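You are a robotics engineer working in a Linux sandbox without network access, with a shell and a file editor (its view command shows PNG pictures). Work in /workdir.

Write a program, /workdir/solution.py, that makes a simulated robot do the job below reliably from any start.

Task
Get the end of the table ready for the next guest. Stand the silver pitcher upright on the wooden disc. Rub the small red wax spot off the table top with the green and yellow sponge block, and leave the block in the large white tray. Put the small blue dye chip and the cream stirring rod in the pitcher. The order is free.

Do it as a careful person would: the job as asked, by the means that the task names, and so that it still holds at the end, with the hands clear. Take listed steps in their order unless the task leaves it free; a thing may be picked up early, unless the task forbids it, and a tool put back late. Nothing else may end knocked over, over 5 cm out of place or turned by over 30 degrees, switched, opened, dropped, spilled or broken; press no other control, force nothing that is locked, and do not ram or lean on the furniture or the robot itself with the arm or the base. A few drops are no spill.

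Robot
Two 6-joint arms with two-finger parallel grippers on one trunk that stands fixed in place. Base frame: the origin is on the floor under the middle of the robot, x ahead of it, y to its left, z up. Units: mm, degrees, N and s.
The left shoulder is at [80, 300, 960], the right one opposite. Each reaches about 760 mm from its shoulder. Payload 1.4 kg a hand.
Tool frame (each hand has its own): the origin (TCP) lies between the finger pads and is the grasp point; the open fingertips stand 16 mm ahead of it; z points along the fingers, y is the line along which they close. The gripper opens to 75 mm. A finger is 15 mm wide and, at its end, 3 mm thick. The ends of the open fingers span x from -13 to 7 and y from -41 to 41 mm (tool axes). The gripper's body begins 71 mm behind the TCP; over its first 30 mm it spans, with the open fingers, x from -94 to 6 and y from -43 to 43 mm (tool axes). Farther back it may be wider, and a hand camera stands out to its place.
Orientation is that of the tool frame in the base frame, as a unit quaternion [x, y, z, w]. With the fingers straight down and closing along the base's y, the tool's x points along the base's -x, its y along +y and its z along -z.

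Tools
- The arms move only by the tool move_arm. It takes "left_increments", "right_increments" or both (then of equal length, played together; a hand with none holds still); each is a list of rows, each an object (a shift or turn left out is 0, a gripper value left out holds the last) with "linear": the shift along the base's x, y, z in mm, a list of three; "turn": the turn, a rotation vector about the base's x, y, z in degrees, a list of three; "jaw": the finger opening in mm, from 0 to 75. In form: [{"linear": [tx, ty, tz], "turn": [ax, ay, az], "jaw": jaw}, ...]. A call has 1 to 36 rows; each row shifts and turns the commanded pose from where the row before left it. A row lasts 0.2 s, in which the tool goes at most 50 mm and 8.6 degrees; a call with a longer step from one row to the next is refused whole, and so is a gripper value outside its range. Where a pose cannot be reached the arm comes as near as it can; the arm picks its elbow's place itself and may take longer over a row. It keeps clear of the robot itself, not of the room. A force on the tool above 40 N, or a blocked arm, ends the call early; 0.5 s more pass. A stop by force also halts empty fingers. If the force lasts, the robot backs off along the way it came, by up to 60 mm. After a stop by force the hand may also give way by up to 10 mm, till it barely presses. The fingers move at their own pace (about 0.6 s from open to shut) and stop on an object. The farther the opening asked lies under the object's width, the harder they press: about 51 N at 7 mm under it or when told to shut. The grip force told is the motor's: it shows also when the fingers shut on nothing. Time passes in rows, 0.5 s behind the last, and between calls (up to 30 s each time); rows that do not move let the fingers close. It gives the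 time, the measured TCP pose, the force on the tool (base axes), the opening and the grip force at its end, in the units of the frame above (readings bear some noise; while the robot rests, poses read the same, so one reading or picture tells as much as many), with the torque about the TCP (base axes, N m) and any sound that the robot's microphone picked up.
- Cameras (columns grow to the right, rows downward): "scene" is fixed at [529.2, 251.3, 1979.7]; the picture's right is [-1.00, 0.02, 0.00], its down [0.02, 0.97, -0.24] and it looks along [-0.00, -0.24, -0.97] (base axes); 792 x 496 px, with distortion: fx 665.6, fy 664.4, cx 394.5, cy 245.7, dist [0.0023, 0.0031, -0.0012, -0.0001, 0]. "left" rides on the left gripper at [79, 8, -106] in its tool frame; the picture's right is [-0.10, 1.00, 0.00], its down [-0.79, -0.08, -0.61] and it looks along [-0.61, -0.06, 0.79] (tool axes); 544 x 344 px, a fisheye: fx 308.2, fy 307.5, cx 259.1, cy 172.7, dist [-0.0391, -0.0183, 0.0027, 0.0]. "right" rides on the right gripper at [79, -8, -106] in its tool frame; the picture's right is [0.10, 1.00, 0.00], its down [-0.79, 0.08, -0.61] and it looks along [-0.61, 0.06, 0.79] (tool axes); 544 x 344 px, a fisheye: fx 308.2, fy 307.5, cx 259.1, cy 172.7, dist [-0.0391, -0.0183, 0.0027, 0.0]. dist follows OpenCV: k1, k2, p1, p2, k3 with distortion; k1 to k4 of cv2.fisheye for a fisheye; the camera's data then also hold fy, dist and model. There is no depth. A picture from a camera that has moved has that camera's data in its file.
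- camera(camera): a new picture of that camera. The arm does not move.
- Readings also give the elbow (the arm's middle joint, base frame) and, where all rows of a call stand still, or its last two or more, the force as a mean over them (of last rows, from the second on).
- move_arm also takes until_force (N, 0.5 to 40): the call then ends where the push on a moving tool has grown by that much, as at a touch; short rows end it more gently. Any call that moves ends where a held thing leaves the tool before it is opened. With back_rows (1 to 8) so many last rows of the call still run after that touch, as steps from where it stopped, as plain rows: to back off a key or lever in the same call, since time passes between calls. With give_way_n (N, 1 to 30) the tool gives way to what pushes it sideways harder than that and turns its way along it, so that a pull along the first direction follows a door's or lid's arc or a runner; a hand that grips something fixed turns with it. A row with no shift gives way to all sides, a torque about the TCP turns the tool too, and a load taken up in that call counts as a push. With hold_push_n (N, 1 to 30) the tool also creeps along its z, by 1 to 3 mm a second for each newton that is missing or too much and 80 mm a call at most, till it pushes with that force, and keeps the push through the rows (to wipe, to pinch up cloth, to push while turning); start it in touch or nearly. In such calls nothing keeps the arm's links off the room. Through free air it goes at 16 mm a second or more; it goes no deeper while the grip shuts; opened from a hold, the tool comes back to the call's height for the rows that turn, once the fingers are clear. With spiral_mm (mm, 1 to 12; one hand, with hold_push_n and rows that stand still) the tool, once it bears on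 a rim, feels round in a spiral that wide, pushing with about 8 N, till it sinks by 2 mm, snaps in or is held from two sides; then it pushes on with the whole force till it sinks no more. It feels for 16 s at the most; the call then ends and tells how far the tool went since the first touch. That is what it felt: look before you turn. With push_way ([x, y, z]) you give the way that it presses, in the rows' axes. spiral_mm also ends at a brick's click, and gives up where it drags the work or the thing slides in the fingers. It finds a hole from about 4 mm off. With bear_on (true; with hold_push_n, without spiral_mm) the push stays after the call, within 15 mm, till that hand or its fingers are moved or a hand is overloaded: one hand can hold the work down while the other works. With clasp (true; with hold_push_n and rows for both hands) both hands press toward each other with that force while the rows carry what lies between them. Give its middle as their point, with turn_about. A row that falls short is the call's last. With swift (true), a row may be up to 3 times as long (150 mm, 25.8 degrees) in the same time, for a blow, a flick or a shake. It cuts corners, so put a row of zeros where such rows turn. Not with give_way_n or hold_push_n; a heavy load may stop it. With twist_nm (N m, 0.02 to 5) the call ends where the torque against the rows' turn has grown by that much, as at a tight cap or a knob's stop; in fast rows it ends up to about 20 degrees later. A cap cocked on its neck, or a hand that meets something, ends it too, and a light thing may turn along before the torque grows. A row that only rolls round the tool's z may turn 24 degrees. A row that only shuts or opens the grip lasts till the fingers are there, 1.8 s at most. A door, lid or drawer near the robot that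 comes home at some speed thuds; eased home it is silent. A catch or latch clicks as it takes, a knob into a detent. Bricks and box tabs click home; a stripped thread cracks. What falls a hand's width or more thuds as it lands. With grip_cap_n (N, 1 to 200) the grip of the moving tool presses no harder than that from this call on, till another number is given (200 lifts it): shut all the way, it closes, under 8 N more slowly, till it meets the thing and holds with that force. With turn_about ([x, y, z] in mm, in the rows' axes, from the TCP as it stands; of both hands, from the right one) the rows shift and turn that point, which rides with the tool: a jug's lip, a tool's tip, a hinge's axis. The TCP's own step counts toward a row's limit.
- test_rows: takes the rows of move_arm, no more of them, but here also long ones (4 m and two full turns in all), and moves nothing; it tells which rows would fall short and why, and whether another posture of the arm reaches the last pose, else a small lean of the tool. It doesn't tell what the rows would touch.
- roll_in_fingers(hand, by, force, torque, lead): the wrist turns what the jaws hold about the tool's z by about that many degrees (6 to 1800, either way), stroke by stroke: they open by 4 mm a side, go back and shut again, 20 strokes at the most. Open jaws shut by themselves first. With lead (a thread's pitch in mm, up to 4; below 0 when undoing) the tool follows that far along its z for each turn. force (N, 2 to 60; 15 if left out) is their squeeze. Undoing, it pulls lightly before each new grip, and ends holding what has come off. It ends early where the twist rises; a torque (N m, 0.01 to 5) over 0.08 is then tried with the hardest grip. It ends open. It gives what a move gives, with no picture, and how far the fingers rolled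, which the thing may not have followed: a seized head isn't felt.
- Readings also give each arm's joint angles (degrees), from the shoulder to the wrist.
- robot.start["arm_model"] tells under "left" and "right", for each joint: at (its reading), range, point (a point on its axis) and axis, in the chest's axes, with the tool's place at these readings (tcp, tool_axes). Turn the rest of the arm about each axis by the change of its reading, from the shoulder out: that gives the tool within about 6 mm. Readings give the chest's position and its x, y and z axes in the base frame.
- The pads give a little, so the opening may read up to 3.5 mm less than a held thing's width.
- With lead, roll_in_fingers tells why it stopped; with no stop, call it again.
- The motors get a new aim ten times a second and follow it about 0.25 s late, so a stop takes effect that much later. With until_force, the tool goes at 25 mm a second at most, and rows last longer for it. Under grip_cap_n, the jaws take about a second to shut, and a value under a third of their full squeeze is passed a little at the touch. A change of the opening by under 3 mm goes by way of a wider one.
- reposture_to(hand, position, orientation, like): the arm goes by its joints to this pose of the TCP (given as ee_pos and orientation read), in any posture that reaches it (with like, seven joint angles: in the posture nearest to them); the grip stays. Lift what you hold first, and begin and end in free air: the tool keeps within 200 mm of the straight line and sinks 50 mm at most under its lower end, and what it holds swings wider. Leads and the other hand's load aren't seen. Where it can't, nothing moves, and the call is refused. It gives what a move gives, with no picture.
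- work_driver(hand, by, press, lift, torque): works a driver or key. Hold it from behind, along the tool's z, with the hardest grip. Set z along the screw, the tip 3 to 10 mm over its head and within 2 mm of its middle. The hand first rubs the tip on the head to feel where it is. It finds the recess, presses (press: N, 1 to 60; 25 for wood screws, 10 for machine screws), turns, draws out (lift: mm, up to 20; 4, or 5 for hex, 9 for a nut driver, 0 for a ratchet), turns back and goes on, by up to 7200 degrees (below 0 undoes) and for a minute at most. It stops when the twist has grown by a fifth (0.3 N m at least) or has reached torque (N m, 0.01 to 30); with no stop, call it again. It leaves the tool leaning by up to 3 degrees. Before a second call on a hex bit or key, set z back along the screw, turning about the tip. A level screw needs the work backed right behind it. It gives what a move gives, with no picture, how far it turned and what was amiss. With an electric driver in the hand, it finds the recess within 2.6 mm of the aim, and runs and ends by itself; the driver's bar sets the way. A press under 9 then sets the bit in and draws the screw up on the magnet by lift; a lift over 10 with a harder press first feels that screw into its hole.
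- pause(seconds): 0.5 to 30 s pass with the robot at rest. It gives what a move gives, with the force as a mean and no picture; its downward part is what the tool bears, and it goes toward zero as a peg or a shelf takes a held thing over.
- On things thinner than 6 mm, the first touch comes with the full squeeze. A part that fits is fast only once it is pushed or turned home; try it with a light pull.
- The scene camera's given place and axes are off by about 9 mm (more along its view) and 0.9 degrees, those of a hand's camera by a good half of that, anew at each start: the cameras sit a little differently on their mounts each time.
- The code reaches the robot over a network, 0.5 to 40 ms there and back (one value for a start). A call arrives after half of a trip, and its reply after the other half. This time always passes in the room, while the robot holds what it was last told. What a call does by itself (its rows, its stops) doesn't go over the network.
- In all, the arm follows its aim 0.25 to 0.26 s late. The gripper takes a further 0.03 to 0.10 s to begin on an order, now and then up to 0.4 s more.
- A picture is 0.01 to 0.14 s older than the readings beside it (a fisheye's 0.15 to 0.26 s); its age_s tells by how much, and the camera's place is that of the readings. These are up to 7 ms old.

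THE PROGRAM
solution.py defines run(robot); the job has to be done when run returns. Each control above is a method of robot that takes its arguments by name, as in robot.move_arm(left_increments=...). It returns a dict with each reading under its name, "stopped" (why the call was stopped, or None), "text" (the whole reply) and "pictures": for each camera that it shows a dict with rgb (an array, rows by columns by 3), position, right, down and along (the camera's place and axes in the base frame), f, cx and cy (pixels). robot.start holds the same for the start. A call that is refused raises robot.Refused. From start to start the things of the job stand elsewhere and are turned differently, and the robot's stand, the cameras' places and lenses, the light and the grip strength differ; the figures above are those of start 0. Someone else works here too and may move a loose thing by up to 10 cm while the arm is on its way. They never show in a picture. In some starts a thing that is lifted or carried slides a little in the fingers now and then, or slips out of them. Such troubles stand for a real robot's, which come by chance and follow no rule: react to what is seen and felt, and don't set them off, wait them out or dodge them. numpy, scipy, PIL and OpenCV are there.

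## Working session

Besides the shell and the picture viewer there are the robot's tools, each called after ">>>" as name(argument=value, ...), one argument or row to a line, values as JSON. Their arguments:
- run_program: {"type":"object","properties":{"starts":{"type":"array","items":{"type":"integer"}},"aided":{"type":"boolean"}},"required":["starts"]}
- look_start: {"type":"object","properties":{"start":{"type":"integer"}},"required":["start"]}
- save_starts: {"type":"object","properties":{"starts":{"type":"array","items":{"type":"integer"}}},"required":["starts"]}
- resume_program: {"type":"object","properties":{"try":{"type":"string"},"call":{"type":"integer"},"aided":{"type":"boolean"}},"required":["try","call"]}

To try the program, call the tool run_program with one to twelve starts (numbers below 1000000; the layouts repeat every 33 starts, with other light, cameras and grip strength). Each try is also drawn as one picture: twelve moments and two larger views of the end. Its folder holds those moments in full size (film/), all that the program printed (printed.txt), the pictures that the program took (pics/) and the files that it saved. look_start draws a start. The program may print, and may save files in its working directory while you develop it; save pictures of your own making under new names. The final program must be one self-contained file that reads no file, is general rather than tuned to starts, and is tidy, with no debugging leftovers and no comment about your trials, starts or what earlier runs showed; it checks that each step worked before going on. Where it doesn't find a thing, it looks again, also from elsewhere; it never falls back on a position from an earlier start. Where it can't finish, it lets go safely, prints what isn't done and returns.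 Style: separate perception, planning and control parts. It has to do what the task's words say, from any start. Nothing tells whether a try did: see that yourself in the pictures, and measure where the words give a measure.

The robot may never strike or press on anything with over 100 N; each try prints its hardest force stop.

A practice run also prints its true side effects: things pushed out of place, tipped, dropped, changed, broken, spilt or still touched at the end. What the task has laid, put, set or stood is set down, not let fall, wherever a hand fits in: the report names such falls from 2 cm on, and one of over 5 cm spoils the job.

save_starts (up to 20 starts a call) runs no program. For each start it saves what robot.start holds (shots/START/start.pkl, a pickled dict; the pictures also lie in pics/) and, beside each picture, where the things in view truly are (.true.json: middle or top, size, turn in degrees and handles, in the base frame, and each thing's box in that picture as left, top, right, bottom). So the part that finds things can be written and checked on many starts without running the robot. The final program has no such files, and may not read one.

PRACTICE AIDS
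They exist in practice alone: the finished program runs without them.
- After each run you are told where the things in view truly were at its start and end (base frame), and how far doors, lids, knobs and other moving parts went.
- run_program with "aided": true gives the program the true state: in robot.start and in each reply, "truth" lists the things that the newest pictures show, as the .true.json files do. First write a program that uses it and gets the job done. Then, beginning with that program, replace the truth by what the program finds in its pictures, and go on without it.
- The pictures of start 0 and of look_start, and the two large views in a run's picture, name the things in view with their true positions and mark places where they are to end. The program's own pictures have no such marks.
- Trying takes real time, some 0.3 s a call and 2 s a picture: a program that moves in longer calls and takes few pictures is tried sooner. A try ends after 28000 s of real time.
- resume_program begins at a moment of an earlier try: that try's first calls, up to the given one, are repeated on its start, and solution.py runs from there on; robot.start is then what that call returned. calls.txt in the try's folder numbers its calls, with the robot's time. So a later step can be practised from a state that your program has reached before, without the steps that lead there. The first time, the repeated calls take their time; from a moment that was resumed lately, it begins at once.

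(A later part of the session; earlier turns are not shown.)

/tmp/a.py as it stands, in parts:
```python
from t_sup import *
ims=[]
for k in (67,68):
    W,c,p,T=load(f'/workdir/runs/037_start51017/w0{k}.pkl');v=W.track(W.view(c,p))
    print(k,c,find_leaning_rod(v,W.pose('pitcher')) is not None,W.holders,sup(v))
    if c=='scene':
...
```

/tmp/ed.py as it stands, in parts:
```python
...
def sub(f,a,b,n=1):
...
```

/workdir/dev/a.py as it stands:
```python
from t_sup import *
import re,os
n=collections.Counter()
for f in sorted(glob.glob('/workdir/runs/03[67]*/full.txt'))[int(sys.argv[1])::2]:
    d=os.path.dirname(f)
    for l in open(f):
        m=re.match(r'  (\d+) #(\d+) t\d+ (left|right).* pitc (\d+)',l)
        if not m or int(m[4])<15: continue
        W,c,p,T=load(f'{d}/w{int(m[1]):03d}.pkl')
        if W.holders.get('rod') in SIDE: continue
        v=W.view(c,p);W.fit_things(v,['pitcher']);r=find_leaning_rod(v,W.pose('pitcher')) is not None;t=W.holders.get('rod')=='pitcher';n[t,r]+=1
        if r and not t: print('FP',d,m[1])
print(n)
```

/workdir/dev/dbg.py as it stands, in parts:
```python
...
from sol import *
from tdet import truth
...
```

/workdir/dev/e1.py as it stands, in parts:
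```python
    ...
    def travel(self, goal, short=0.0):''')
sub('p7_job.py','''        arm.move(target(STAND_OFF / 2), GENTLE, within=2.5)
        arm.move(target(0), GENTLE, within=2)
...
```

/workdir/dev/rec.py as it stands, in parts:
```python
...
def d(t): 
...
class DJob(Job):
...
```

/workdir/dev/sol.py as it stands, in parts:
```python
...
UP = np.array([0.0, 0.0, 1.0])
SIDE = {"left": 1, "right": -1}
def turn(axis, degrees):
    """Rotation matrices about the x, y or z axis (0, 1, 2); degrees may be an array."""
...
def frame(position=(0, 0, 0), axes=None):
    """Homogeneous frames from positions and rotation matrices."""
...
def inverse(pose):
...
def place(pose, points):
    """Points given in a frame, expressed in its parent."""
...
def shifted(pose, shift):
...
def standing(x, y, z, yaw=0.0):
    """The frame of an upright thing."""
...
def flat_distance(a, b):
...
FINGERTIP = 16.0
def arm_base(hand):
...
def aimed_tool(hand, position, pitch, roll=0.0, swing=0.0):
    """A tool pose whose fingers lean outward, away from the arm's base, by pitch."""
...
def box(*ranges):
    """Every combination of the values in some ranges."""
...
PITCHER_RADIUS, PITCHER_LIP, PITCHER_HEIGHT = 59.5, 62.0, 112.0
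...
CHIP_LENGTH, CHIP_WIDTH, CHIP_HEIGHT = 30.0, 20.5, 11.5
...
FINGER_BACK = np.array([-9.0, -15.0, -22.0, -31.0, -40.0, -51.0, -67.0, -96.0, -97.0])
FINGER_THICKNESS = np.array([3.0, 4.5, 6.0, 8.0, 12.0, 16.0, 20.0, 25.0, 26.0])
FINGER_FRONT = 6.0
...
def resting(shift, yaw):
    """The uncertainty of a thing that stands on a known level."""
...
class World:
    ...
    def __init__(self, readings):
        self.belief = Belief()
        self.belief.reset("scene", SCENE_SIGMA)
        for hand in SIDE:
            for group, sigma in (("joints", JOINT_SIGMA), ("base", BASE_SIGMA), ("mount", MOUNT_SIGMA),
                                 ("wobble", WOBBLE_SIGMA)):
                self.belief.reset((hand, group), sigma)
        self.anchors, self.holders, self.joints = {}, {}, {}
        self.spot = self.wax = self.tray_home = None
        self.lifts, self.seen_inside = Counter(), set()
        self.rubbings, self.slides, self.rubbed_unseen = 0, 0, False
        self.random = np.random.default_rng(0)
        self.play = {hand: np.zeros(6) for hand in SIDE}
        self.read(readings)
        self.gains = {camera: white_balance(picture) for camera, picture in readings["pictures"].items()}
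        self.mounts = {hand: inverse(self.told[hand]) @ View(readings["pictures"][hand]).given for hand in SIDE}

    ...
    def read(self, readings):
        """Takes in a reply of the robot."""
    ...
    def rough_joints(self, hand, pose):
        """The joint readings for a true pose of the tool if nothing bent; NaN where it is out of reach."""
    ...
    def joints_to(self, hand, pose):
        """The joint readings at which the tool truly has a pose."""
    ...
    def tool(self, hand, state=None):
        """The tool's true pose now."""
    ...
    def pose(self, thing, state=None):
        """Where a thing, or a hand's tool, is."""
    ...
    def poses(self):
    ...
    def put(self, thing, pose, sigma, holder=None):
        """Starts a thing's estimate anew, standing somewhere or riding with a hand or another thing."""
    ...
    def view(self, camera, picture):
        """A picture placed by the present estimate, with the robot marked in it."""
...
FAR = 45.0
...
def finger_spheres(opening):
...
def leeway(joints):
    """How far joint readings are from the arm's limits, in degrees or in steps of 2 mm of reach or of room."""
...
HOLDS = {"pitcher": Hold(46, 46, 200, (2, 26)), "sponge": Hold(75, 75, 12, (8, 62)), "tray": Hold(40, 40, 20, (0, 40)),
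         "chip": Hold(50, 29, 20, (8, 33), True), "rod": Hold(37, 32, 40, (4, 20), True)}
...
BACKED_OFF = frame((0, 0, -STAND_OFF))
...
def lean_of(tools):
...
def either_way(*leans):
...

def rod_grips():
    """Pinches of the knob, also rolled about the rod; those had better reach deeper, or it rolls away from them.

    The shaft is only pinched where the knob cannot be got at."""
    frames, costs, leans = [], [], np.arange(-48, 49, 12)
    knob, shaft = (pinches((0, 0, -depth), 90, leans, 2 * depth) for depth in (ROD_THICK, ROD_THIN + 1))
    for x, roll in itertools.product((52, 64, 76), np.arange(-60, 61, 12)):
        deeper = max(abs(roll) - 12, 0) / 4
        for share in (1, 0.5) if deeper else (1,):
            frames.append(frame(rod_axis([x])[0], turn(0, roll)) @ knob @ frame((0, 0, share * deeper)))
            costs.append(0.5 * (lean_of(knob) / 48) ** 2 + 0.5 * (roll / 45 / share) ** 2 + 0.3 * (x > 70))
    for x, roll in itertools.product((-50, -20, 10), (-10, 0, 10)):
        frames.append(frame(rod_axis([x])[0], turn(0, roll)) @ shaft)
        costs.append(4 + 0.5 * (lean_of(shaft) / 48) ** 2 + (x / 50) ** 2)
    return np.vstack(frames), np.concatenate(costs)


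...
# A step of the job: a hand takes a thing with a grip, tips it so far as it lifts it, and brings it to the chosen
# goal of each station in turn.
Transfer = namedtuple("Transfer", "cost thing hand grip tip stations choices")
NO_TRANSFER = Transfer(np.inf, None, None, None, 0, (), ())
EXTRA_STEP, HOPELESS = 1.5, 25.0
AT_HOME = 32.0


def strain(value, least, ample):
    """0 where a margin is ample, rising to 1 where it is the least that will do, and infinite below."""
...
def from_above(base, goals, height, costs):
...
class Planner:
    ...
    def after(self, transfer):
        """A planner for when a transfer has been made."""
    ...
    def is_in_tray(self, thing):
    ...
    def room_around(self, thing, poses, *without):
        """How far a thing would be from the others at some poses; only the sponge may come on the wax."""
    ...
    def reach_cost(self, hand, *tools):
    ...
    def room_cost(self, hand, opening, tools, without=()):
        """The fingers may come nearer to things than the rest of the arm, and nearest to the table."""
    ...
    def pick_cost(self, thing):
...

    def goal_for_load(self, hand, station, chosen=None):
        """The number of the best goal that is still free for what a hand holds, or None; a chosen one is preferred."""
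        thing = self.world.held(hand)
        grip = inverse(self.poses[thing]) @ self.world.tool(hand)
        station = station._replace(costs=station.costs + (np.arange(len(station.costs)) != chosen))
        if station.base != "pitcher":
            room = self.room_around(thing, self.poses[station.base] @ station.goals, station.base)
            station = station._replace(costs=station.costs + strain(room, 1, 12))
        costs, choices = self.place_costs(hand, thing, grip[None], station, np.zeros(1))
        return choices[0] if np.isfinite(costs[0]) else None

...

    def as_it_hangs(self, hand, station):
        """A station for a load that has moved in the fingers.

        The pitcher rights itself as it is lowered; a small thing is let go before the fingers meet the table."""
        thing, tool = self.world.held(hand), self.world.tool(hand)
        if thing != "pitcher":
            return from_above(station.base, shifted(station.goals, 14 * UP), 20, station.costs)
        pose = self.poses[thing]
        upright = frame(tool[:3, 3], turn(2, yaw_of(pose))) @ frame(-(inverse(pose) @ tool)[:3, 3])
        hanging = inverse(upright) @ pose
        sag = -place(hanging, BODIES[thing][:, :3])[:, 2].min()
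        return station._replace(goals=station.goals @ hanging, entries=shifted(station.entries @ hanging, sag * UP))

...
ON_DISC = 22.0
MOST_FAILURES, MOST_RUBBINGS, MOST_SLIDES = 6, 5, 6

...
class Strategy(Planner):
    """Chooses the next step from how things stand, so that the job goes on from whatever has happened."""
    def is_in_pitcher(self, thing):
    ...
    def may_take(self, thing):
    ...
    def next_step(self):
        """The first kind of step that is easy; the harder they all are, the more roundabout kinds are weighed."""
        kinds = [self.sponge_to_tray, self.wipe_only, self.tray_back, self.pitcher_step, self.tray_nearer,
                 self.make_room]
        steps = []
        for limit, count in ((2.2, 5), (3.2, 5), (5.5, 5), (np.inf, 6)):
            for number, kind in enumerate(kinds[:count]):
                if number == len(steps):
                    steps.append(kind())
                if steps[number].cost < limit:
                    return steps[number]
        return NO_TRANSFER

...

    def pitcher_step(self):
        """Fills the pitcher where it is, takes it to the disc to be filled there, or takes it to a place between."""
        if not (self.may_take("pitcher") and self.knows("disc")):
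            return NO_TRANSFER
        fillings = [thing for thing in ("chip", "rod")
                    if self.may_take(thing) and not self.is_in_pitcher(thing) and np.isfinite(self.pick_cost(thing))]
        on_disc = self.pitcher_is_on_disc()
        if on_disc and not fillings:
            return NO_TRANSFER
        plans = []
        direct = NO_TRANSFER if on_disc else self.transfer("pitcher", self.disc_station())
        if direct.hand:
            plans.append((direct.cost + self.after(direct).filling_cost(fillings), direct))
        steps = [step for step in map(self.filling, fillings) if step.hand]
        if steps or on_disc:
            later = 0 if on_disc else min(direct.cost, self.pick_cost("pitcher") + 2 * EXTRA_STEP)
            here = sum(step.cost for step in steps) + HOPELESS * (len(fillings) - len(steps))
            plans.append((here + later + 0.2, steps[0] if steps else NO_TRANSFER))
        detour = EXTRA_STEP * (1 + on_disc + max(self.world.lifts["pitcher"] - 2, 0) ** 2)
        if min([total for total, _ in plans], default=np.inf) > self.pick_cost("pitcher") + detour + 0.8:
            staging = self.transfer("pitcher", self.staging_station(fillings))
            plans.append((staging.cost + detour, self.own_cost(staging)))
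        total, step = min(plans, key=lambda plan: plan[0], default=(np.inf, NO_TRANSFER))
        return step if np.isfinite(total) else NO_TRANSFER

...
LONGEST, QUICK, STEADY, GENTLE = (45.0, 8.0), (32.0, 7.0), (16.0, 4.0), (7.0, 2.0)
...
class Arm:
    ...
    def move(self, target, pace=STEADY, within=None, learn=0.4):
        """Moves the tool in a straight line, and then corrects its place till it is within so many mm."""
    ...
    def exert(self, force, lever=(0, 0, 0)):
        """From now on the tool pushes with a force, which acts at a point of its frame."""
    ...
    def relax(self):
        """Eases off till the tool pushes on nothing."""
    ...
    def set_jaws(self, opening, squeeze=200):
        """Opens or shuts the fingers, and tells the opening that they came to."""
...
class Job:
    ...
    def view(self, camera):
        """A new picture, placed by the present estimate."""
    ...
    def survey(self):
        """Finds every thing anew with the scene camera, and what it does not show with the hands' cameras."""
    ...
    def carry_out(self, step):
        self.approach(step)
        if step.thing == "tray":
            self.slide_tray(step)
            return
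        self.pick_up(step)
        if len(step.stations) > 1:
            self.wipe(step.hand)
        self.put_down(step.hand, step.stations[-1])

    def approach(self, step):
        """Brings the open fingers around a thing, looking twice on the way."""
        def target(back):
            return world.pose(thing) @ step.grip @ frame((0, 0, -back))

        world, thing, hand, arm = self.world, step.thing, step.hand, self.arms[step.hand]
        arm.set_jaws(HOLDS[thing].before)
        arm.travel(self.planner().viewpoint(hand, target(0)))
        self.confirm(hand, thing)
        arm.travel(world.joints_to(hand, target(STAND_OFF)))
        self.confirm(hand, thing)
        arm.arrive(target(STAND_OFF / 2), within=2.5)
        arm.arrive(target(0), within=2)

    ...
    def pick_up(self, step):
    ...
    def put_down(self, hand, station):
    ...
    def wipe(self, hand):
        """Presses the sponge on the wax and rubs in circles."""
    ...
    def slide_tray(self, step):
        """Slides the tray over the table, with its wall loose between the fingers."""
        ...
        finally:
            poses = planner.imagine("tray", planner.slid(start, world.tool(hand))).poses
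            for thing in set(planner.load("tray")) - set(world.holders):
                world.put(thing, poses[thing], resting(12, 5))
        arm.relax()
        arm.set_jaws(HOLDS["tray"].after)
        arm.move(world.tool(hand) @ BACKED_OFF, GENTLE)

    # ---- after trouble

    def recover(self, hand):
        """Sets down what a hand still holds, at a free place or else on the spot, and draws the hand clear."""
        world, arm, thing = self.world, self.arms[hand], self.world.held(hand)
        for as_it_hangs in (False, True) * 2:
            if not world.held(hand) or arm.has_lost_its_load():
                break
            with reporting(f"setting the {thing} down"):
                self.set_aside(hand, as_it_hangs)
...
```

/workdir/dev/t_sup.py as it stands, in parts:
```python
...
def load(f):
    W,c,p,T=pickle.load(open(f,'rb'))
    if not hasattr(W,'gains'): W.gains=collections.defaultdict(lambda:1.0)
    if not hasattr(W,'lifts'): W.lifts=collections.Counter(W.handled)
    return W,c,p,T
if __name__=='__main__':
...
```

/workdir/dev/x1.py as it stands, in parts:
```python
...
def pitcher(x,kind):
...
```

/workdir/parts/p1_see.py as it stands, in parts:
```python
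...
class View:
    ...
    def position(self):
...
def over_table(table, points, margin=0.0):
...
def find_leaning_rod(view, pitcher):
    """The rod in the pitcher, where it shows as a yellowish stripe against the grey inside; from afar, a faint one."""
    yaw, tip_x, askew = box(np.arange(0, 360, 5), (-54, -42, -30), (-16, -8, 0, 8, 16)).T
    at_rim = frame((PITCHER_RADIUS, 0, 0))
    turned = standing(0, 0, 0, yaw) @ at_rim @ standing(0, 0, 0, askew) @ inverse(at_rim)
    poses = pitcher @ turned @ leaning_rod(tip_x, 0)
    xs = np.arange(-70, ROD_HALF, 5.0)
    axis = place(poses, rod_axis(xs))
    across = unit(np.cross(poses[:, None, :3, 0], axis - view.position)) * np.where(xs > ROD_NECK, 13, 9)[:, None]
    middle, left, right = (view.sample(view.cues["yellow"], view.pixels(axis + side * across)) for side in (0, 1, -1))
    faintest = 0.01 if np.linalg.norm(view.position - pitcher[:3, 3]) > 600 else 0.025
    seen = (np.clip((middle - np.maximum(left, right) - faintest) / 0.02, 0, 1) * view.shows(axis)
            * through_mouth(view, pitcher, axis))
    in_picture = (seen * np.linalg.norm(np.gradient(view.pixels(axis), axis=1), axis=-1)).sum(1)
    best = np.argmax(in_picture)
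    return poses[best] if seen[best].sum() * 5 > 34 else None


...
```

>>> run_program(
  starts=[51023,51024,51025,51026,51027,51028,51029,51030,51031,51032,51033,51034],
  aided=true,
)

```text
start 51023: the program ran to its end; ended at 320 s after 175 calls; force stops 0; side effects: none; picture: runs/038_start51023/film.png
truly, at the start (base frame, mm): pouring pitcher middle [626.0, 2.0, 960.0], turned 95.0 degrees; large wooden lid middle [608.0, 196.0, 907.0], turned 81.0 degrees; sponge middle [388.0, -228.0, 916.0]; work tray middle [736.0, -50.0, 920.0], turned 85.0 degrees; dye chip middle [387.0, 77.0, 906.0], turned -114.0 degrees; stirring rod middle [347.0, 257.0, 907.0], turned 180.0 degrees
truly, at the end (base frame, mm): pouring pitcher middle [611.0, 209.0, 970.0], turned 102.0 degrees; large wooden lid middle [608.0, 196.0, 907.0], turned 81.0 degrees; sponge middle [615.0, -89.0, 920.0]; work tray middle [736.0, -54.0, 920.0], turned 86.0 degrees; dye chip middle [662.0, 174.0, 924.0], turned 50.0 degrees; stirring rod middle [611.0, 176.0, 984.0], turned -89.0 degrees
STEP #14 t29 sponge>wax>table 0.4 r/20
STEP #45 t88 pitcher>disc 1.8 l/60+10
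STEP #76 t144 sponge>tray 1.3 r/45
STEP #102 t188 chip>pitcher 0.7 l/0
   !! pouring pitcher moved [605. 217. 970.] -> [611. 209. 970.] before look 43
STEP #139 t257 rod>pitcher 0.5 l/24
The job is done. t=320 cpu 42

start 51024: the program ran to its end; ended at 396 s after 221 calls; force stops 0; side effects: none; picture: runs/038_start51024/film.png
truly, at the start (base frame, mm): pouring pitcher middle [645.0, -309.0, 960.0], turned 55.0 degrees; large wooden lid middle [752.0, -73.0, 907.0], turned -33.0 degrees; sponge middle [325.0, -204.0, 916.0]; work tray middle [695.0, -419.0, 920.0], turned 45.0 degrees; dye chip middle [604.0, -64.0, 906.0], turned 160.0 degrees; stirring rod middle [640.0, 149.0, 907.0], turned 135.0 degrees
truly, at the end (base frame, mm): pouring pitcher middle [724.0, -74.0, 970.0], turned -167.0 degrees; large wooden lid middle [752.0, -73.0, 907.0], turned -33.0 degrees; sponge middle [597.0, -350.0, 920.0]; work tray middle [695.0, -419.0, 920.0], turned 45.0 degrees; dye chip middle [756.0, -68.0, 924.0], turned 163.0 degrees; stirring rod middle [756.0, -75.0, 984.0], turned 15.0 degrees
STEP #14 t28 sponge>wax>table 0.4 r/20
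STEP #45 t87 pitcher>table 0.0 r/48
STEP #70 t132 sponge>tray 0.7 r/30
STEP #97 t179 pitcher>table 0.0 r/40
STEP #123 t226 chip>pitcher 0.5 r/36
STEP #153 t282 rod>pitcher 3.3 l/38+10
STEP #189 t347 pitcher>disc 0.0 r/62H
The job is done. t=396 cpu 62

start 51025: the program ran to its end; ended at 524 s after 265 calls; force stops 0; side effects: none; picture: runs/038_start51025/film.png
truly, at the start (base frame, mm): pouring pitcher middle [760.0, -267.0, 960.0], turned -175.0 degrees; large wooden lid middle [575.0, 207.0, 907.0], turned 103.0 degrees; sponge middle [492.0, -266.0, 916.0]; work tray middle [812.0, -157.0, 920.0], turned 175.0 degrees; dye chip middle [600.0, 87.0, 906.0], turned 54.0 degrees; stirring rod middle [447.0, 207.0, 907.0], turned 180.0 degrees
truly, at the end (base frame, mm): pouring pitcher middle [552.0, 202.0, 970.0], turned -165.0 degrees; large wooden lid middle [575.0, 207.0, 907.0], turned 103.0 degrees; sponge middle [758.0, -261.0, 920.0]; work tray middle [803.0, -160.0, 920.0], turned 176.0 degrees; dye chip middle [595.0, 209.0, 924.0], turned 29.0 degrees; stirring rod middle [577.0, 199.0, 985.0], turned -70.0 degrees
STEP #14 t28 sponge>wax>table 0.4 r/20
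STEP #46 t90 pitcher>disc 0.0 r/62H
STEP #78 t154 pitcher>table 0.0 l/48
STEP #105 t210 chip>pitcher 1.4 l/36
STEP #137 t274 pitcher>disc 0.0 l/40
STEP #168 t324 rod>pitcher 0.5 l/27
STEP #198 t380 tray>table 2.5 r/39
STEP #217 t443 sponge>tray 1.5 r/45
STEP #249 t494 tray>table 1.0 r/39
The job is done. t=524 cpu 112

start 51026: the program ran to its end; ended at 421 s after 224 calls; force stops 0; side effects: none; picture: runs/038_start51026/film.png
truly, at the start (base frame, mm): pouring pitcher middle [697.0, -386.0, 960.0], turned 175.0 degrees; large wooden lid middle [470.0, 59.0, 907.0], turned -111.0 degrees; sponge middle [479.0, -387.0, 916.0]; work tray middle [768.0, -287.0, 920.0], turned 165.0 degrees; dye chip middle [524.0, -152.0, 906.0], turned 135.0 degrees; stirring rod middle [347.0, 57.0, 907.0], turned 180.0 degrees
truly, at the end (base frame, mm): pouring pitcher middle [439.0, 57.0, 970.0], turned -168.0 degrees; large wooden lid middle [470.0, 59.0, 907.0], turned -111.0 degrees; sponge middle [707.0, -429.0, 920.0]; work tray middle [774.0, -312.0, 920.0], turned 158.0 degrees; dye chip middle [482.0, 79.0, 924.0], turned -162.0 degrees; stirring rod middle [466.0, 70.0, 984.0], turned 64.0 degrees
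STEP #14 t26 sponge>wax>table 0.3 r/10
STEP #48 t85 pitcher>disc 0.0 r/62H
STEP #79 t143 chip>pitcher 0.7 r/22
STEP #111 t196 rod>pitcher 0.5 l/27
STEP #141 t250 tray>table 2.5 r/34
STEP #163 t317 sponge>tray 0.7 r/30
STEP #188 t358 tray>table 0.4 r/34
STEP #204 t388 tray>table 2.2 r/31
Not done: the tray is not back in its place. t=421 cpu 82

start 51027: the program ran to its end; ended at 342 s after 183 calls; force stops 0; side effects: none; picture: runs/038_start51027/film.png
truly, at the start (base frame, mm): pouring pitcher middle [663.0, -217.0, 960.0], turned 98.0 degrees; large wooden lid middle [598.0, 99.0, 907.0], turned 19.0 degrees; sponge middle [387.0, -307.0, 916.0]; work tray middle [775.0, -264.0, 920.0], turned 88.0 degrees; dye chip middle [404.0, 133.0, 906.0], turned 83.0 degrees; stirring rod middle [347.0, 157.0, 907.0], turned 180.0 degrees
truly, at the end (base frame, mm): pouring pitcher middle [577.0, 82.0, 970.0], turned -138.0 degrees; sponge middle [654.0, -291.0, 920.0]; work tray middle [773.0, -273.0, 920.0], turned 90.0 degrees; dye chip middle [629.0, 105.0, 924.0], turned 45.0 degrees; stirring rod middle [589.0, 101.0, 984.0], turned -59.0 degrees
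STEP #14 t27 sponge>wax>table 0.3 r/10
STEP #45 t85 pitcher>table 0.4 r/48+10
   !! work tray moved [ 775. -264.  920.] -> [ 773. -273.  920.] before look 20
   RECOVER #59 the pitcher has slipped out of the fingers
STEP #64 t131 sponge>tray 1.2 r/38
STEP #93 t184 chip>pitcher 0.4 r/30
STEP #122 t237 rod>pitcher 0.5 l/24
STEP #154 t297 pitcher>disc 0.0 r/55H
The job is done. t=342 cpu 52

start 51028: the program ran to its end; ended at 360 s after 199 calls; force stops 0; side effects: none; picture: runs/038_start51028/film.png
truly, at the start (base frame, mm): pouring pitcher middle [666.0, -97.0, 960.0], turned 100.0 degrees; large wooden lid middle [649.0, 224.0, 907.0], turned -24.0 degrees; sponge middle [488.0, -206.0, 916.0]; work tray middle [780.0, -140.0, 920.0], turned 90.0 degrees; dye chip middle [473.0, 63.0, 906.0], turned -118.0 degrees; stirring rod middle [447.0, 257.0, 907.0], turned 180.0 degrees
truly, at the end (base frame, mm): pouring pitcher middle [633.0, 250.0, 970.0], turned 123.0 degrees; large wooden lid middle [649.0, 224.0, 907.0], turned -24.0 degrees; sponge middle [663.0, -179.0, 920.0]; work tray middle [780.0, -140.0, 920.0], turned 90.0 degrees; dye chip middle [612.0, 204.0, 927.0], turned 35.0 degrees; stirring rod middle [638.0, 223.0, 985.0], turned 33.0 degrees
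STEP #14 t28 sponge>wax>table 1.0 r/30
STEP #48 t93 pitcher>table 1.1 r/54+10
STEP #75 t147 chip>pitcher 0.4 l/22
STEP #109 t210 pitcher>disc 0.0 l/62H
STEP #140 t260 sponge>tray 1.3 r/45
STEP #167 t303 rod>pitcher 0.6 l/24
The job is done. t=360 cpu 53

start 51029: the program ran to its end; ended at 292 s after 168 calls; force stops 0; side effects: none; picture: runs/038_start51029/film.png
truly, at the start (base frame, mm): pouring pitcher middle [654.0, -127.0, 960.0], turned 105.0 degrees; large wooden lid middle [473.0, 139.0, 907.0], turned 69.0 degrees; sponge middle [391.0, -250.0, 916.0]; work tray middle [771.0, -159.0, 920.0], turned 95.0 degrees; dye chip middle [407.0, -39.0, 906.0], turned -77.0 degrees; stirring rod middle [347.0, 157.0, 907.0], turned 180.0 degrees
truly, at the end (base frame, mm): pouring pitcher middle [445.0, 151.0, 970.0], turned 155.0 degrees; large wooden lid middle [473.0, 139.0, 907.0], turned 69.0 degrees; sponge middle [654.0, -209.0, 920.0]; work tray middle [771.0, -160.0, 920.0], turned 95.0 degrees; dye chip middle [487.0, 114.0, 924.0], turned -80.0 degrees; stirring rod middle [462.0, 137.0, 984.0], turned -75.0 degrees
STEP #14 t27 sponge>wax>table 0.4 r/0
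STEP #45 t83 pitcher>disc 0.3 r/48+10
STEP #79 t140 sponge>tray 1.1 r/38
STEP #106 t183 chip>pitcher 0.2 l/22
STEP #137 t234 rod>pitcher 1.4 l/38
The job is done. t=292 cpu 40

start 51030: the program ran to its end; ended at 366 s after 193 calls; force stops 0; side effects: none; picture: runs/038_start51030/film.png
truly, at the start (base frame, mm): pouring pitcher middle [703.0, -168.0, 960.0], turned 115.0 degrees; large wooden lid middle [578.0, 134.0, 907.0], turned -130.0 degrees; sponge middle [489.0, -213.0, 916.0]; work tray middle [824.0, -181.0, 920.0], turned 105.0 degrees; dye chip middle [461.0, 139.0, 906.0], turned 99.0 degrees; stirring rod middle [397.0, 207.0, 907.0], turned 180.0 degrees
truly, at the end (base frame, mm): pouring pitcher middle [549.0, 126.0, 970.0], turned -167.0 degrees; large wooden lid middle [578.0, 134.0, 907.0], turned -130.0 degrees; sponge middle [685.0, -176.0, 920.0]; work tray middle [824.0, -182.0, 920.0], turned 105.0 degrees; dye chip middle [604.0, 115.0, 924.0], turned 152.0 degrees; stirring rod middle [578.0, 123.0, 984.0], turned -76.0 degrees
STEP #14 t29 sponge>wax>table 0.4 r/20
STEP #45 t88 pitcher>table 2.0 r/60+10
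STEP #72 t148 chip>pitcher 0.2 l/12
STEP #100 t203 pitcher>disc 0.0 l/40
STEP #135 t261 sponge>tray 2.2 r/45
STEP #161 t307 rod>pitcher 0.6 l/12
The job is done. t=366 cpu 63

start 51031: the program ran to its end; ended at 363 s after 205 calls; force stops 0; side effects: none; picture: runs/038_start51031/film.png
truly, at the start (base frame, mm): pouring pitcher middle [609.0, -470.0, 960.0], turned 149.0 degrees; large wooden lid middle [711.0, -63.0, 907.0], turned -164.0 degrees; sponge middle [371.0, -190.0, 916.0]; work tray middle [716.0, -412.0, 920.0], turned 139.0 degrees; dye chip middle [658.0, 74.0, 906.0], turned -88.0 degrees; stirring rod middle [640.0, 149.0, 907.0], turned 135.0 degrees
truly, at the end (base frame, mm): pouring pitcher middle [683.0, -69.0, 970.0], turned -168.0 degrees; large wooden lid middle [711.0, -63.0, 907.0], turned -164.0 degrees; sponge middle [623.0, -495.0, 920.0]; work tray middle [718.0, -414.0, 920.0], turned 140.0 degrees; dye chip middle [706.0, -75.0, 924.0], turned -110.0 degrees; stirring rod middle [716.0, -69.0, 984.0], turned -28.0 degrees
STEP #14 t28 sponge>wax>table 0.4 r/20
STEP #48 t93 pitcher>table 0.0 r/62H
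STEP #77 t146 sponge>tray 1.2 r/38
STEP #102 t193 chip>pitcher 1.5 l/52
STEP #137 t253 rod>pitcher 3.0 l/38
STEP #174 t316 pitcher>disc 0.0 r/62H
The job is done. t=363 cpu 51

start 51032: the program ran to its end; ended at 428 s after 230 calls; force stops 0; side effects: none; picture: runs/038_start51032/film.png
truly, at the start (base frame, mm): pouring pitcher middle [821.0, -316.0, 960.0], turned -83.0 degrees; large wooden lid middle [694.0, 36.0, 907.0], turned -74.0 degrees; sponge middle [396.0, -417.0, 916.0]; work tray middle [709.0, -268.0, 920.0], turned -93.0 degrees; dye chip middle [447.0, 50.0, 906.0], turned 18.0 degrees; stirring rod middle [347.0, 57.0, 907.0], turned 180.0 degrees; extra long wick middle [592.0, -212.0, 968.0], turned -93.0 degrees; votive jar middle [592.0, -212.0, 929.0], turned -93.0 degrees
truly, at the end (base frame, mm): pouring pitcher middle [674.0, 33.0, 970.0], turned -168.0 degrees; large wooden lid middle [694.0, 36.0, 907.0], turned -74.0 degrees; sponge middle [642.0, -307.0, 920.0]; work tray middle [704.0, -267.0, 920.0], turned -92.0 degrees; dye chip middle [696.0, -2.0, 927.0], turned -121.0 degrees; stirring rod middle [704.0, 46.0, 984.0], turned 40.0 degrees; extra long wick middle [586.0, -213.0, 968.0], turned -92.0 degrees; votive jar middle [586.0, -213.0, 929.0], turned -92.0 degrees
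STEP #14 t27 sponge>wax>table 0.3 r/10
STEP #46 t89 sponge>tray 2.0 r/30
STEP #71 t133 tray>table 0.1 r/23
STEP #89 t170 pitcher>table 0.5 r/48+10
STEP #119 t230 tray>table 0.5 r/27
STEP #136 t264 chip>pitcher 0.8 l/30
STEP #169 t324 rod>pitcher 0.5 l/27
STEP #200 t380 pitcher>disc 0.0 r/62H
The job is done. t=428 cpu 61

start 51033: the program ran to its end; ended at 456 s after 239 calls; force stops 0; side effects: none; picture: runs/038_start51033/film.png
truly, at the start (base frame, mm): pouring pitcher middle [828.0, -248.0, 960.0], turned -66.0 degrees; large wooden lid middle [696.0, 64.0, 907.0], turned 31.0 degrees; sponge middle [391.0, -237.0, 916.0]; work tray middle [707.0, -233.0, 920.0], turned -76.0 degrees; dye chip middle [470.0, 68.0, 906.0], turned 18.0 degrees; stirring rod middle [347.0, 157.0, 907.0], turned 180.0 degrees; extra long wick middle [579.0, -213.0, 968.0], turned -76.0 degrees; votive jar middle [579.0, -213.0, 929.0], turned -76.0 degrees
truly, at the end (base frame, mm): pouring pitcher middle [673.0, 45.0, 970.0], turned -138.0 degrees; large wooden lid middle [696.0, 64.0, 907.0], turned 31.0 degrees; sponge middle [670.0, -282.0, 920.0]; work tray middle [703.0, -233.0, 920.0], turned -77.0 degrees; dye chip middle [702.0, 20.0, 927.0], turned -142.0 degrees; stirring rod middle [695.0, 77.0, 996.0], turned 133.0 degrees; extra long wick middle [576.0, -212.0, 968.0], turned -77.0 degrees; votive jar middle [576.0, -212.0, 929.0], turned -77.0 degrees
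STEP #18 t37 sponge>wax>table 0.3 r/10
STEP #51 t97 tray>table 0.1 r/23
STEP #69 t134 sponge>tray 0.3 r/10
STEP #95 t180 pitcher>table 0.2 r/48
STEP #123 t240 tray>table 0.1 r/23
STEP #140 t276 chip>pitcher 0.1 l/12
   !! pouring pitcher moved [358. -65. 956.] -> [419. -51. 956.] before look 45
   !! pouring pitcher moved [419. -51. 956.] -> [430. -49. 956.] before look 46
   NOTICED chip (['pitcher'], False) look 46 pit(-6,1,-0) dis(-6,0,-0) tra(-8,1,0) chi(-5,-0,0) rod(-4,0,0) spo(-8,2,-0) jar(-5,2,0)
   RECOVER #144 the pitcher has been moved
STEP #149 t296 chip>pitcher 0.9 l/30
STEP #180 t355 rod>pitcher 0.5 l/27
STEP #209 t408 pitcher>disc 0.0 r/62H
The job is done. t=456 cpu 71

start 51034: the program ran to its end; ended at 282 s after 159 calls; force stops 0; side effects: none; picture: runs/038_start51034/film.png
truly, at the start (base frame, mm): pouring pitcher middle [627.0, -497.0, 960.0], turned -127.0 degrees; large wooden lid middle [677.0, -111.0, 907.0], turned 41.0 degrees; sponge middle [340.0, -194.0, 916.0]; work tray middle [581.0, -385.0, 920.0], turned -137.0 degrees; dye chip middle [637.0, 28.0, 906.0], turned 69.0 degrees; stirring rod middle [640.0, 149.0, 907.0], turned 135.0 degrees; extra long wick middle [536.0, -263.0, 968.0], turned -137.0 degrees; votive jar middle [536.0, -263.0, 929.0], turned -137.0 degrees
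truly, at the end (base frame, mm): pouring pitcher middle [651.0, -99.0, 970.0], turned 161.0 degrees; large wooden lid middle [677.0, -111.0, 907.0], turned 41.0 degrees; sponge middle [523.0, -379.0, 920.0]; work tray middle [583.0, -384.0, 920.0], turned -137.0 degrees; dye chip middle [716.0, 16.0, 906.0], turned 53.0 degrees; stirring rod middle [685.0, -109.0, 984.0], turned -19.0 degrees; extra long wick middle [537.0, -262.0, 968.0], turned -137.0 degrees; votive jar middle [537.0, -262.0, 929.0], turned -137.0 degrees
STEP #14 t27 sponge>wax>tray 0.4 r/20
STEP #48 t91 pitcher>table 0.4 r/48+10
STEP #79 t146 chip>pitcher 2.7 l/45
   !! dye chip moved [637.  28. 906.] -> [716.  16. 906.] before look 28
   NOTICED chip (['chip'], False) look 29 pit(-0,4,-0) dis(-4,8,-0) tra(-1,8,0) chi(-4,9,-0) rod(-6,7,0) spo(-0,6,0) jar(0,6,-0)
   RECOVER #86 the chip has been moved
STEP #91 t170 rod>pitcher 2.0 l/38
STEP #128 t234 pitcher>disc 0.0 r/55H
Not done: the chip is not seen in the pitcher. t=282 cpu 44
```

```bash
cd /workdir/dev; cat > b.py <<'E'
from t_sup import *
W,c,p,T=load(f'/workdir/runs/038_start51034/w030.pkl');P=Strategy(W)
print({k:v[:3,3] for k,v in P.poses.items()})
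for op in (0,14,30):
 sp=np.vstack([HAND_BODY,finger_spheres(op)]);fp=finger_spheres(op)[:,:3]
 for h in (2.5,11):
  out=[]
  for roll in range(0,181,15):
    best=(0,0,0)
    for lean in range(20,80,2):
        ax=turn(1,-lean)@turn(2,roll)@FINGERS_DOWN
        tip=fp[fp[:,2]>=FINGERTIP-.1];low=tip[np.argmin((tip@ax.T)[:,2])]
        z=((sp[:,:3]-low)@ax.T)[:,2]+h-sp[:,3];body=z[:len(HAND_BODY)].min()
        if body<6 or z[len(HAND_BODY):].min()<0: continue
        rs=np.arange(600,800,2.);tools=frame(arm_base('left')*[1,1,0]+np.c_[rs,0*rs,0*rs+900+h]-ax@low,ax)
        ok=leeway(W.rough_joints('left',tools))>=3
        if ok.any(): best=max(best,(rs[ok].max(),lean,round(body)))
    out.append(f'{roll}:{best[0]:.0f}/{best[1]}')
  print(op,h,' '.join(out))
E
python3 b.py
```

```text
{'table': array([440. ,  24. , 899.9]), 'tray': array([ 581.8, -375.7,  900.3]), 'pitcher': array([ 408.3, -118.9,  899.9]), 'disc': array([ 673.5, -103.4,  899.5]), 'jar': array([ 537.3, -255.9,  904. ]), 'sponge': array([ 522.9, -372.7,  904.2]), 'chip': array([712.2,  24.8, 900. ]), 'rod': array([634.1, 156.4, 900.2])}
0 2.5 0:676/50 15:668/48 30:680/50 45:702/54 60:730/60 75:738/60 90:746/60 105:722/50 120:0/0 135:0/0 150:0/0 165:0/0 180:0/0
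0 11 0:682/52 15:682/52 30:694/54 45:716/58 60:736/62 75:754/66 90:756/64 105:734/54 120:0/0 135:0/0 150:0/0 165:0/0 180:0/0
14 2.5 0:676/50 15:676/50 30:686/52 45:706/56 60:734/62 75:746/64 90:748/62 105:724/52 120:0/0 135:0/0 150:0/0 165:0/0 180:0/0
14 11 0:682/52 15:682/52 30:692/54 45:712/58 60:744/66 75:756/68 90:762/68 105:742/58 120:0/0 135:0/0 150:0/0 165:0/0 180:0/0
30 2.5 0:676/50 15:674/50 30:682/52 45:710/58 60:736/64 75:754/68 90:760/68 105:730/56 120:0/0 135:0/0 150:0/0 165:0/0 180:0/0
30 11 0:682/52 15:680/52 30:698/56 45:716/60 60:748/68 75:766/74 90:766/72 105:748/62 120:0/0 135:0/0 150:0/0 165:0/0 180:0/0
```

```bash
cd /workdir/dev; python3 - <<'E'
from ed import *
sub('p5_plan.py','''# goal of each station in turn.
Transfer = namedtuple("Transfer", "cost thing hand grip tip stations choices")''','''# goal of each station in turn; or it only drags the thing there under a fingertip.
Transfer = namedtuple("Transfer", "cost thing hand grip tip stations choices dragged", defaults=[False])''')
sub('p5_plan.py','''def rod_grips():''','''def fingertip_over(hand, point):
    """Tool frames that hold the shut fingers' lowest edge over a point; the hand reaches farthest on its side."""
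    lean, roll, swing = box((0, 20, 35, 45, 52, 58, 64), either_way(0, 45, 75, 90), range(-30, 31, 15)).T
    axes = aimed_tool(hand, point, lean, roll, swing)[:, :3, :3]
    end = place(frame(axes=axes), box((FINGER_BACK[0], FINGER_FRONT), either_way(FINGER_THICKNESS[0]), [FINGERTIP]))
    lowest = end[..., 2:] < end[..., 2:].min(1, keepdims=True) + 1
    return frame(point - (end * lowest).sum(1) / lowest.sum(1), axes)


def rod_grips():''')
sub('p5_plan.py','''AT_HOME = 32.0
''','''AT_HOME, OVER_CHIP = 32.0, 6.0
''')
sub('p5_plan.py','''    def goal_for_load(self''','''    def dragging(self):
        """The best way to drag the chip under a fingertip to a place where it is easier to take."""
        chip, station, best = self.poses["chip"], self.drag_station(), NO_TRANSFER
        for hand, choice in itertools.product(SIDE, np.argsort(station.costs)[:8]):
            tools = fingertip_over(hand, chip[:3, 3] + (CHIP_HEIGHT + OVER_CHIP) * UP)
            shift = (self.poses["table"] @ station.goals[choice] - chip)[:3, 3]
            way = np.array([tools, tools @ BACKED_OFF, shifted(tools, shift + 20 * UP)]
                           + [shifted(tools, share * shift - OVER_CHIP * UP) for share in (0, 0.33, 0.67, 1)])
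            costs = station.costs[choice] + (lean_of(tools) / 90) ** 2 + self.reach_cost(hand, *way) / 2
            kept = costs < best.cost
            costs[kept] += self.room_cost(hand, 0, way[:, kept], ["chip"]) / 2
            if costs.min() < best.cost:
                grip = inverse(chip) @ tools[np.argmin(costs)]
                best = Transfer(costs.min(), "chip", hand, grip, 0, [station], [choice], dragged=True)
        return best

    def goal_for_load(self''')
sub('p5_plan.py','''    def as_it_hangs(self''','''    def drag_station(self):
        """Free places within easy reach, to which the chip has a clear way over the table."""
        chip, table = self.poses["chip"], self.poses["table"]
        angle, length = box(range(0, 360, 20), (50, 80, 110)).T
        shifts = np.linspace(0, 1, 6)[:, None, None] * length[:, None] * turn(2, angle)[..., 0]
        ways = frame(chip[:3, 3] + shifts, chip[:3, :3])
        room = self.room_around("chip", ways)
        far = np.min([flat_distance(ways[-1], frame(arm_base(hand))) for hand in SIDE], 0)
        costs = strain(room[-1], 12, FAR) + (np.maximum(far - 610, 0) / 50) ** 2 + length / 300
        clear = (room.min(0) > np.minimum(room[0] - 1, 6)) & over_table(table, ways[-1, :, :3, 3], 45)
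        return from_above("table", inverse(table) @ ways[-1], 0, np.where(clear, costs, np.inf))

    def as_it_hangs(self''')
sub('p5_plan.py','''        kinds = [self.sponge_to_tray, self.wipe_only, self.tray_back, self.pitcher_step, self.tray_nearer,
                 self.make_room]
        steps = []
        for limit, count in ((2.2, 5), (3.2, 5), (5.5, 5), (np.inf, 6)):''','''        kinds = [self.sponge_to_tray, self.wipe_only, self.tray_back, self.chip_nearer, self.pitcher_step,
                 self.tray_nearer, self.make_room]
        steps = []
        for limit, count in ((2.2, 6), (3.2, 6), (5.5, 6), (np.inf, 7)):''')
sub('p5_plan.py','''    def pitcher_step(self):''','''    def chip_nearer(self):
        """Drags the chip from a place where it is hard to take; where that helps, it counts as easy."""
        if not self.may_take("chip") or self.is_in_pitcher("chip") or self.is_in_tray("chip") or \\
                self.world.drags >= MOST_DRAGS or self.pick_cost("chip") < 4.5:
            return NO_TRANSFER
        step = self.dragging()
        helps = step.hand and max(step.cost, self.after(step).pick_cost("chip")) < self.pick_cost("chip") - 1
        return step._replace(cost=0) if helps else NO_TRANSFER

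    def pitcher_step(self):''')
sub('p5_plan.py','MOST_FAILURES, MOST_RUBBINGS, MOST_SLIDES = 6, 5, 6','MOST_FAILURES, MOST_RUBBINGS, MOST_SLIDES, MOST_DRAGS = 6, 5, 6, 4')
sub('p3_world.py','self.rubbings, self.slides, self.rubbed_unseen = 0, 0, False','self.rubbings, self.slides, self.drags, self.rubbed_unseen = 0, 0, 0, False')
sub('p7_job.py','''            self.slide_tray(step)
            return
        self.pick_up(step)
        if len(step.stations) > 1:
            self.wipe(step.hand)
        self.put_down(step.hand, step.stations[-1])
''','''            self.slide_tray(step)
        elif step.dragged:
            self.drag_chip(step)
        else:
            self.pick_up(step)
            if len(step.stations) > 1:
                self.wipe(step.hand)
            self.put_down(step.hand, step.stations[-1])
''')
sub('p7_job.py','"""Brings the open fingers around a thing, looking twice on the way."""','"""Brings the fingers around a thing, or their tip over it, looking twice on the way."""')
sub('p7_job.py','arm.set_jaws(HOLDS[thing].before)','arm.set_jaws(0 if step.dragged else HOLDS[thing].before)')
sub('p7_job.py','''    # ---- after trouble
''','''    def drag_chip(self, step):
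        """Presses a fingertip lightly on the chip and draws it over the table."""
        world, hand, arm = self.world, step.hand, self.arms[step.hand]
        goal = world.pose("table") @ step.stations[0].goals[step.choices[0]]
        down = shifted(world.tool(hand), -OVER_CHIP * UP)
        world.drags += 1
        arm.move(down, GENTLE, learn=0)
        arm.exert(-3 * UP)
        arm.move(down, GENTLE, learn=0)
        arm.move(shifted(down, (goal - world.pose("chip"))[:3, 3]), GENTLE, learn=0)
        world.put("chip", goal, resting(20, 30))
        arm.relax()
        arm.move(shifted(world.tool(hand), 25 * UP), GENTLE)

    # ---- after trouble
''')
sub('p1_see.py','''    yaw, tip_x, askew = box(np.arange(0, 360, 5), (-54''','''    if view.position[2] - pitcher[2, 3] - PITCHER_HEIGHT < flat_distance(view.pose, pitcher):
        return None
    yaw, tip_x, askew = box(np.arange(0, 360, 5), (-54''')
sub('p1_see.py','''"""The rod in the pitcher, where it shows as a yellowish stripe against the grey inside; from afar, a faint one."""''','''"""The rod in the pitcher, a yellowish stripe against the grey inside; from afar, a faint one.

    The view must be steep, or the wall's reflection of the table could be taken for it."""''')
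E
cd ..; python3 dev/build.py; python3 dev/lint.py; awk 'length>120' dev/sol.py; cd dev; cat > b.py <<'E'
from t_sup import *
from rec import d
W,c,p,T=load(f'/workdir/runs/038_start51034/w030.pkl')
for xy in [None,(700,60),(740,10),(760,20),(690,0),(730,-30),(660,-25),(600,-100)]:
    if xy: W.put('chip',standing(*xy,900,20),resting(1,1))
    P=Strategy(W);t=time.time();s=P.dragging();t=time.time()-t
    print(xy,'far %.0f'%min(flat_distance(P.poses['chip'],frame(arm_base(h))) for h in SIDE),'pick %.1f'%P.pick_cost('chip'),s.hand and (d(s),P.after(s).poses['chip'][:2,3],W.joints_to(s.hand,P.poses['chip']@s.grip)),'%.1fs'%t,d(P.next_step()))
E
python3 b.py; (python3 a.py 0 & python3 a.py 1; wait)
```

```text
unused []
dups set()
attrs never read set()
Counter({(False, False): 193, (True, False): 54, (True, True): 2})
Counter({(False, False): 214, (True, False): 42, (True, True): 2})Traceback (most recent call last):
  File "/workdir/dev/b.py", line 7, in <module>
    print(xy,'far %.0f'%min(flat_distance(P.poses['chip'],frame(arm_base(h))) for h in SIDE),'pick %.1f'%P.pick_cost('chip'),s.hand and (d(s),P.after(s).poses['chip'][:2,3],W.joints_to(s.hand,P.poses['chip']@s.grip)),'%.1fs'%t,d(P.next_step()))
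                                                                                                                                                                                                                                     ~~~~~~~~~~~^^
  File "/workdir/dev/sol.py", line 2271, in next_step
    steps.append(kind())
                 ~~~~^^
  File "/workdir/dev/sol.py", line 2304, in chip_nearer
    self.world.drags >= MOST_DRAGS or self.pick_cost("chip") < 4.5:
    ^^^^^^^^^^^^^^^^
AttributeError: 'World' object has no attribute 'drags'
```

```bash
cd /workdir/dev; sed -i "s/^    return W,c,p,T/    if not hasattr(W,'drags'): W.drags=0\n    return W,c,p,T/" t_sup.py; sed -i "s/return f\"{t.thing}>{'wax>'/return f\"{t.thing}>{'DRAG>'*t.dragged}{'wax>'/" rec.py; python3 b.py
```

```text
None far 708 pick inf ('chip>DRAG>table 0.9 l/54', array([602.2,  24.8]), array([ 23.1,  59.1,  46.9,  18.7, 103.6,  91.8])) 0.2s chip>DRAG>table 0.0 l/54
(700, 60) far 684 pick inf ('chip>DRAG>table 0.7 l/47', array([624.8,  32.6]), array([ 20.7,  57.8,  44. ,  30. , 103.6,  91.7])) 0.3s chip>DRAG>table 0.0 l/47
(740, 10) far 739 pick inf ('chip>DRAG>table 2.4 l/59', array([636.6,  47.6]), array([ 23.3,  66.2,  38.3,  14.1, 103.7,  91.8])) 0.3s chip>DRAG>table 0.0 l/59
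(760, 20) far 754 pick inf None 0.2s rod>pitcher 2.0 l/38
(690, 0) far 698 pick inf ('chip>DRAG>table 0.7 l/52', array([614.8,  27.4]), array([ 30.2,  58.1,  49.8,  16.9,  92.2, -85.5])) 0.2s chip>DRAG>table 0.0 l/52
(730, -30) far 722 pick inf None 0.5s rod>pitcher 2.0 l/38
(660, -25) far 660 pick inf ('chip>DRAG>table 0.5 r/45', array([598.7,  26.4]), array([ 28.3,  55.1,  51.6,  29.3,  93.4, -87.4])) 0.3s chip>DRAG>table 0.0 r/45
(600, -100) far 576 pick inf ('chip>DRAG>table 0.5 l/52', array([561.7, -67.9]), array([ 31.9,  56.6,  46.9,  30.4,  55. , -92.4])) 2.3s chip>DRAG>table 0.0 l/52
```

```bash
cd /workdir; cat > dev/resume.py <<'E'
import rec,t_sup,sol
def make(pkl):
    def run(robot):
        W=t_sup.load(pkl)[0];W.read(robot.start);real=sol.World
        def once(start): sol.World=real;return W
        sol.World=once
        def prep(s):
            for a in s.arms.values(): a.aim_is_sure=False
            s.survey()
        rec.DJob.prepare=prep;rec.run(robot)
    return run
E
cat > solution.py <<'E'
import sys
sys.path.insert(0,'/workdir/dev')
from resume import make
run=make('/workdir/runs/038_start51034/w030.pkl')
E
grep -n "^  30 " runs/038_start51034/full.txt | cut -c1-80
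```

```text
49:  30 #91 t170 scene tabl 92/92 tray 77/77 pitc 51/57 disc 37/37 spon 37/37 ch
```

>>> resume_program(
  try="038_start51034",
  call=91,
  aided=true,
)

```text
start 51034: the program ran to its end; ended at 433 s after 153 calls; force stops 0; side effects: none; picture: runs/039_start51034/film.png
truly, at the start (base frame, mm): pouring pitcher middle [627.0, -497.0, 960.0], turned -127.0 degrees; large wooden lid middle [677.0, -111.0, 907.0], turned 41.0 degrees; sponge middle [340.0, -194.0, 916.0]; work tray middle [581.0, -385.0, 920.0], turned -137.0 degrees; dye chip middle [637.0, 28.0, 906.0], turned 69.0 degrees; stirring rod middle [640.0, 149.0, 907.0], turned 135.0 degrees; extra long wick middle [536.0, -263.0, 968.0], turned -137.0 degrees; votive jar middle [536.0, -263.0, 929.0], turned -137.0 degrees
truly, at the end (base frame, mm): pouring pitcher middle [647.0, -98.0, 970.0], turned 161.0 degrees; large wooden lid middle [677.0, -111.0, 907.0], turned 41.0 degrees; sponge middle [523.0, -379.0, 920.0]; work tray middle [583.0, -384.0, 920.0], turned -137.0 degrees; dye chip middle [714.0, 17.0, 906.0], turned 54.0 degrees; stirring rod middle [680.0, -109.0, 984.0], turned -19.0 degrees; extra long wick middle [537.0, -262.0, 968.0], turned -137.0 degrees; votive jar middle [537.0, -262.0, 929.0], turned -137.0 degrees
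STEP #1 t170 chip>DRAG>table 0.0 l/54
STEP #22 t207 chip>DRAG>table 0.0 l/54
STEP #45 t247 chip>DRAG>table 0.0 l/54
STEP #66 t284 chip>DRAG>table 0.0 l/54
STEP #87 t321 rod>pitcher 2.2 l/38
STEP #121 t383 pitcher>disc 0.0 r/55H
Not done: the chip is not seen in the pitcher. t=433 cpu 35
```

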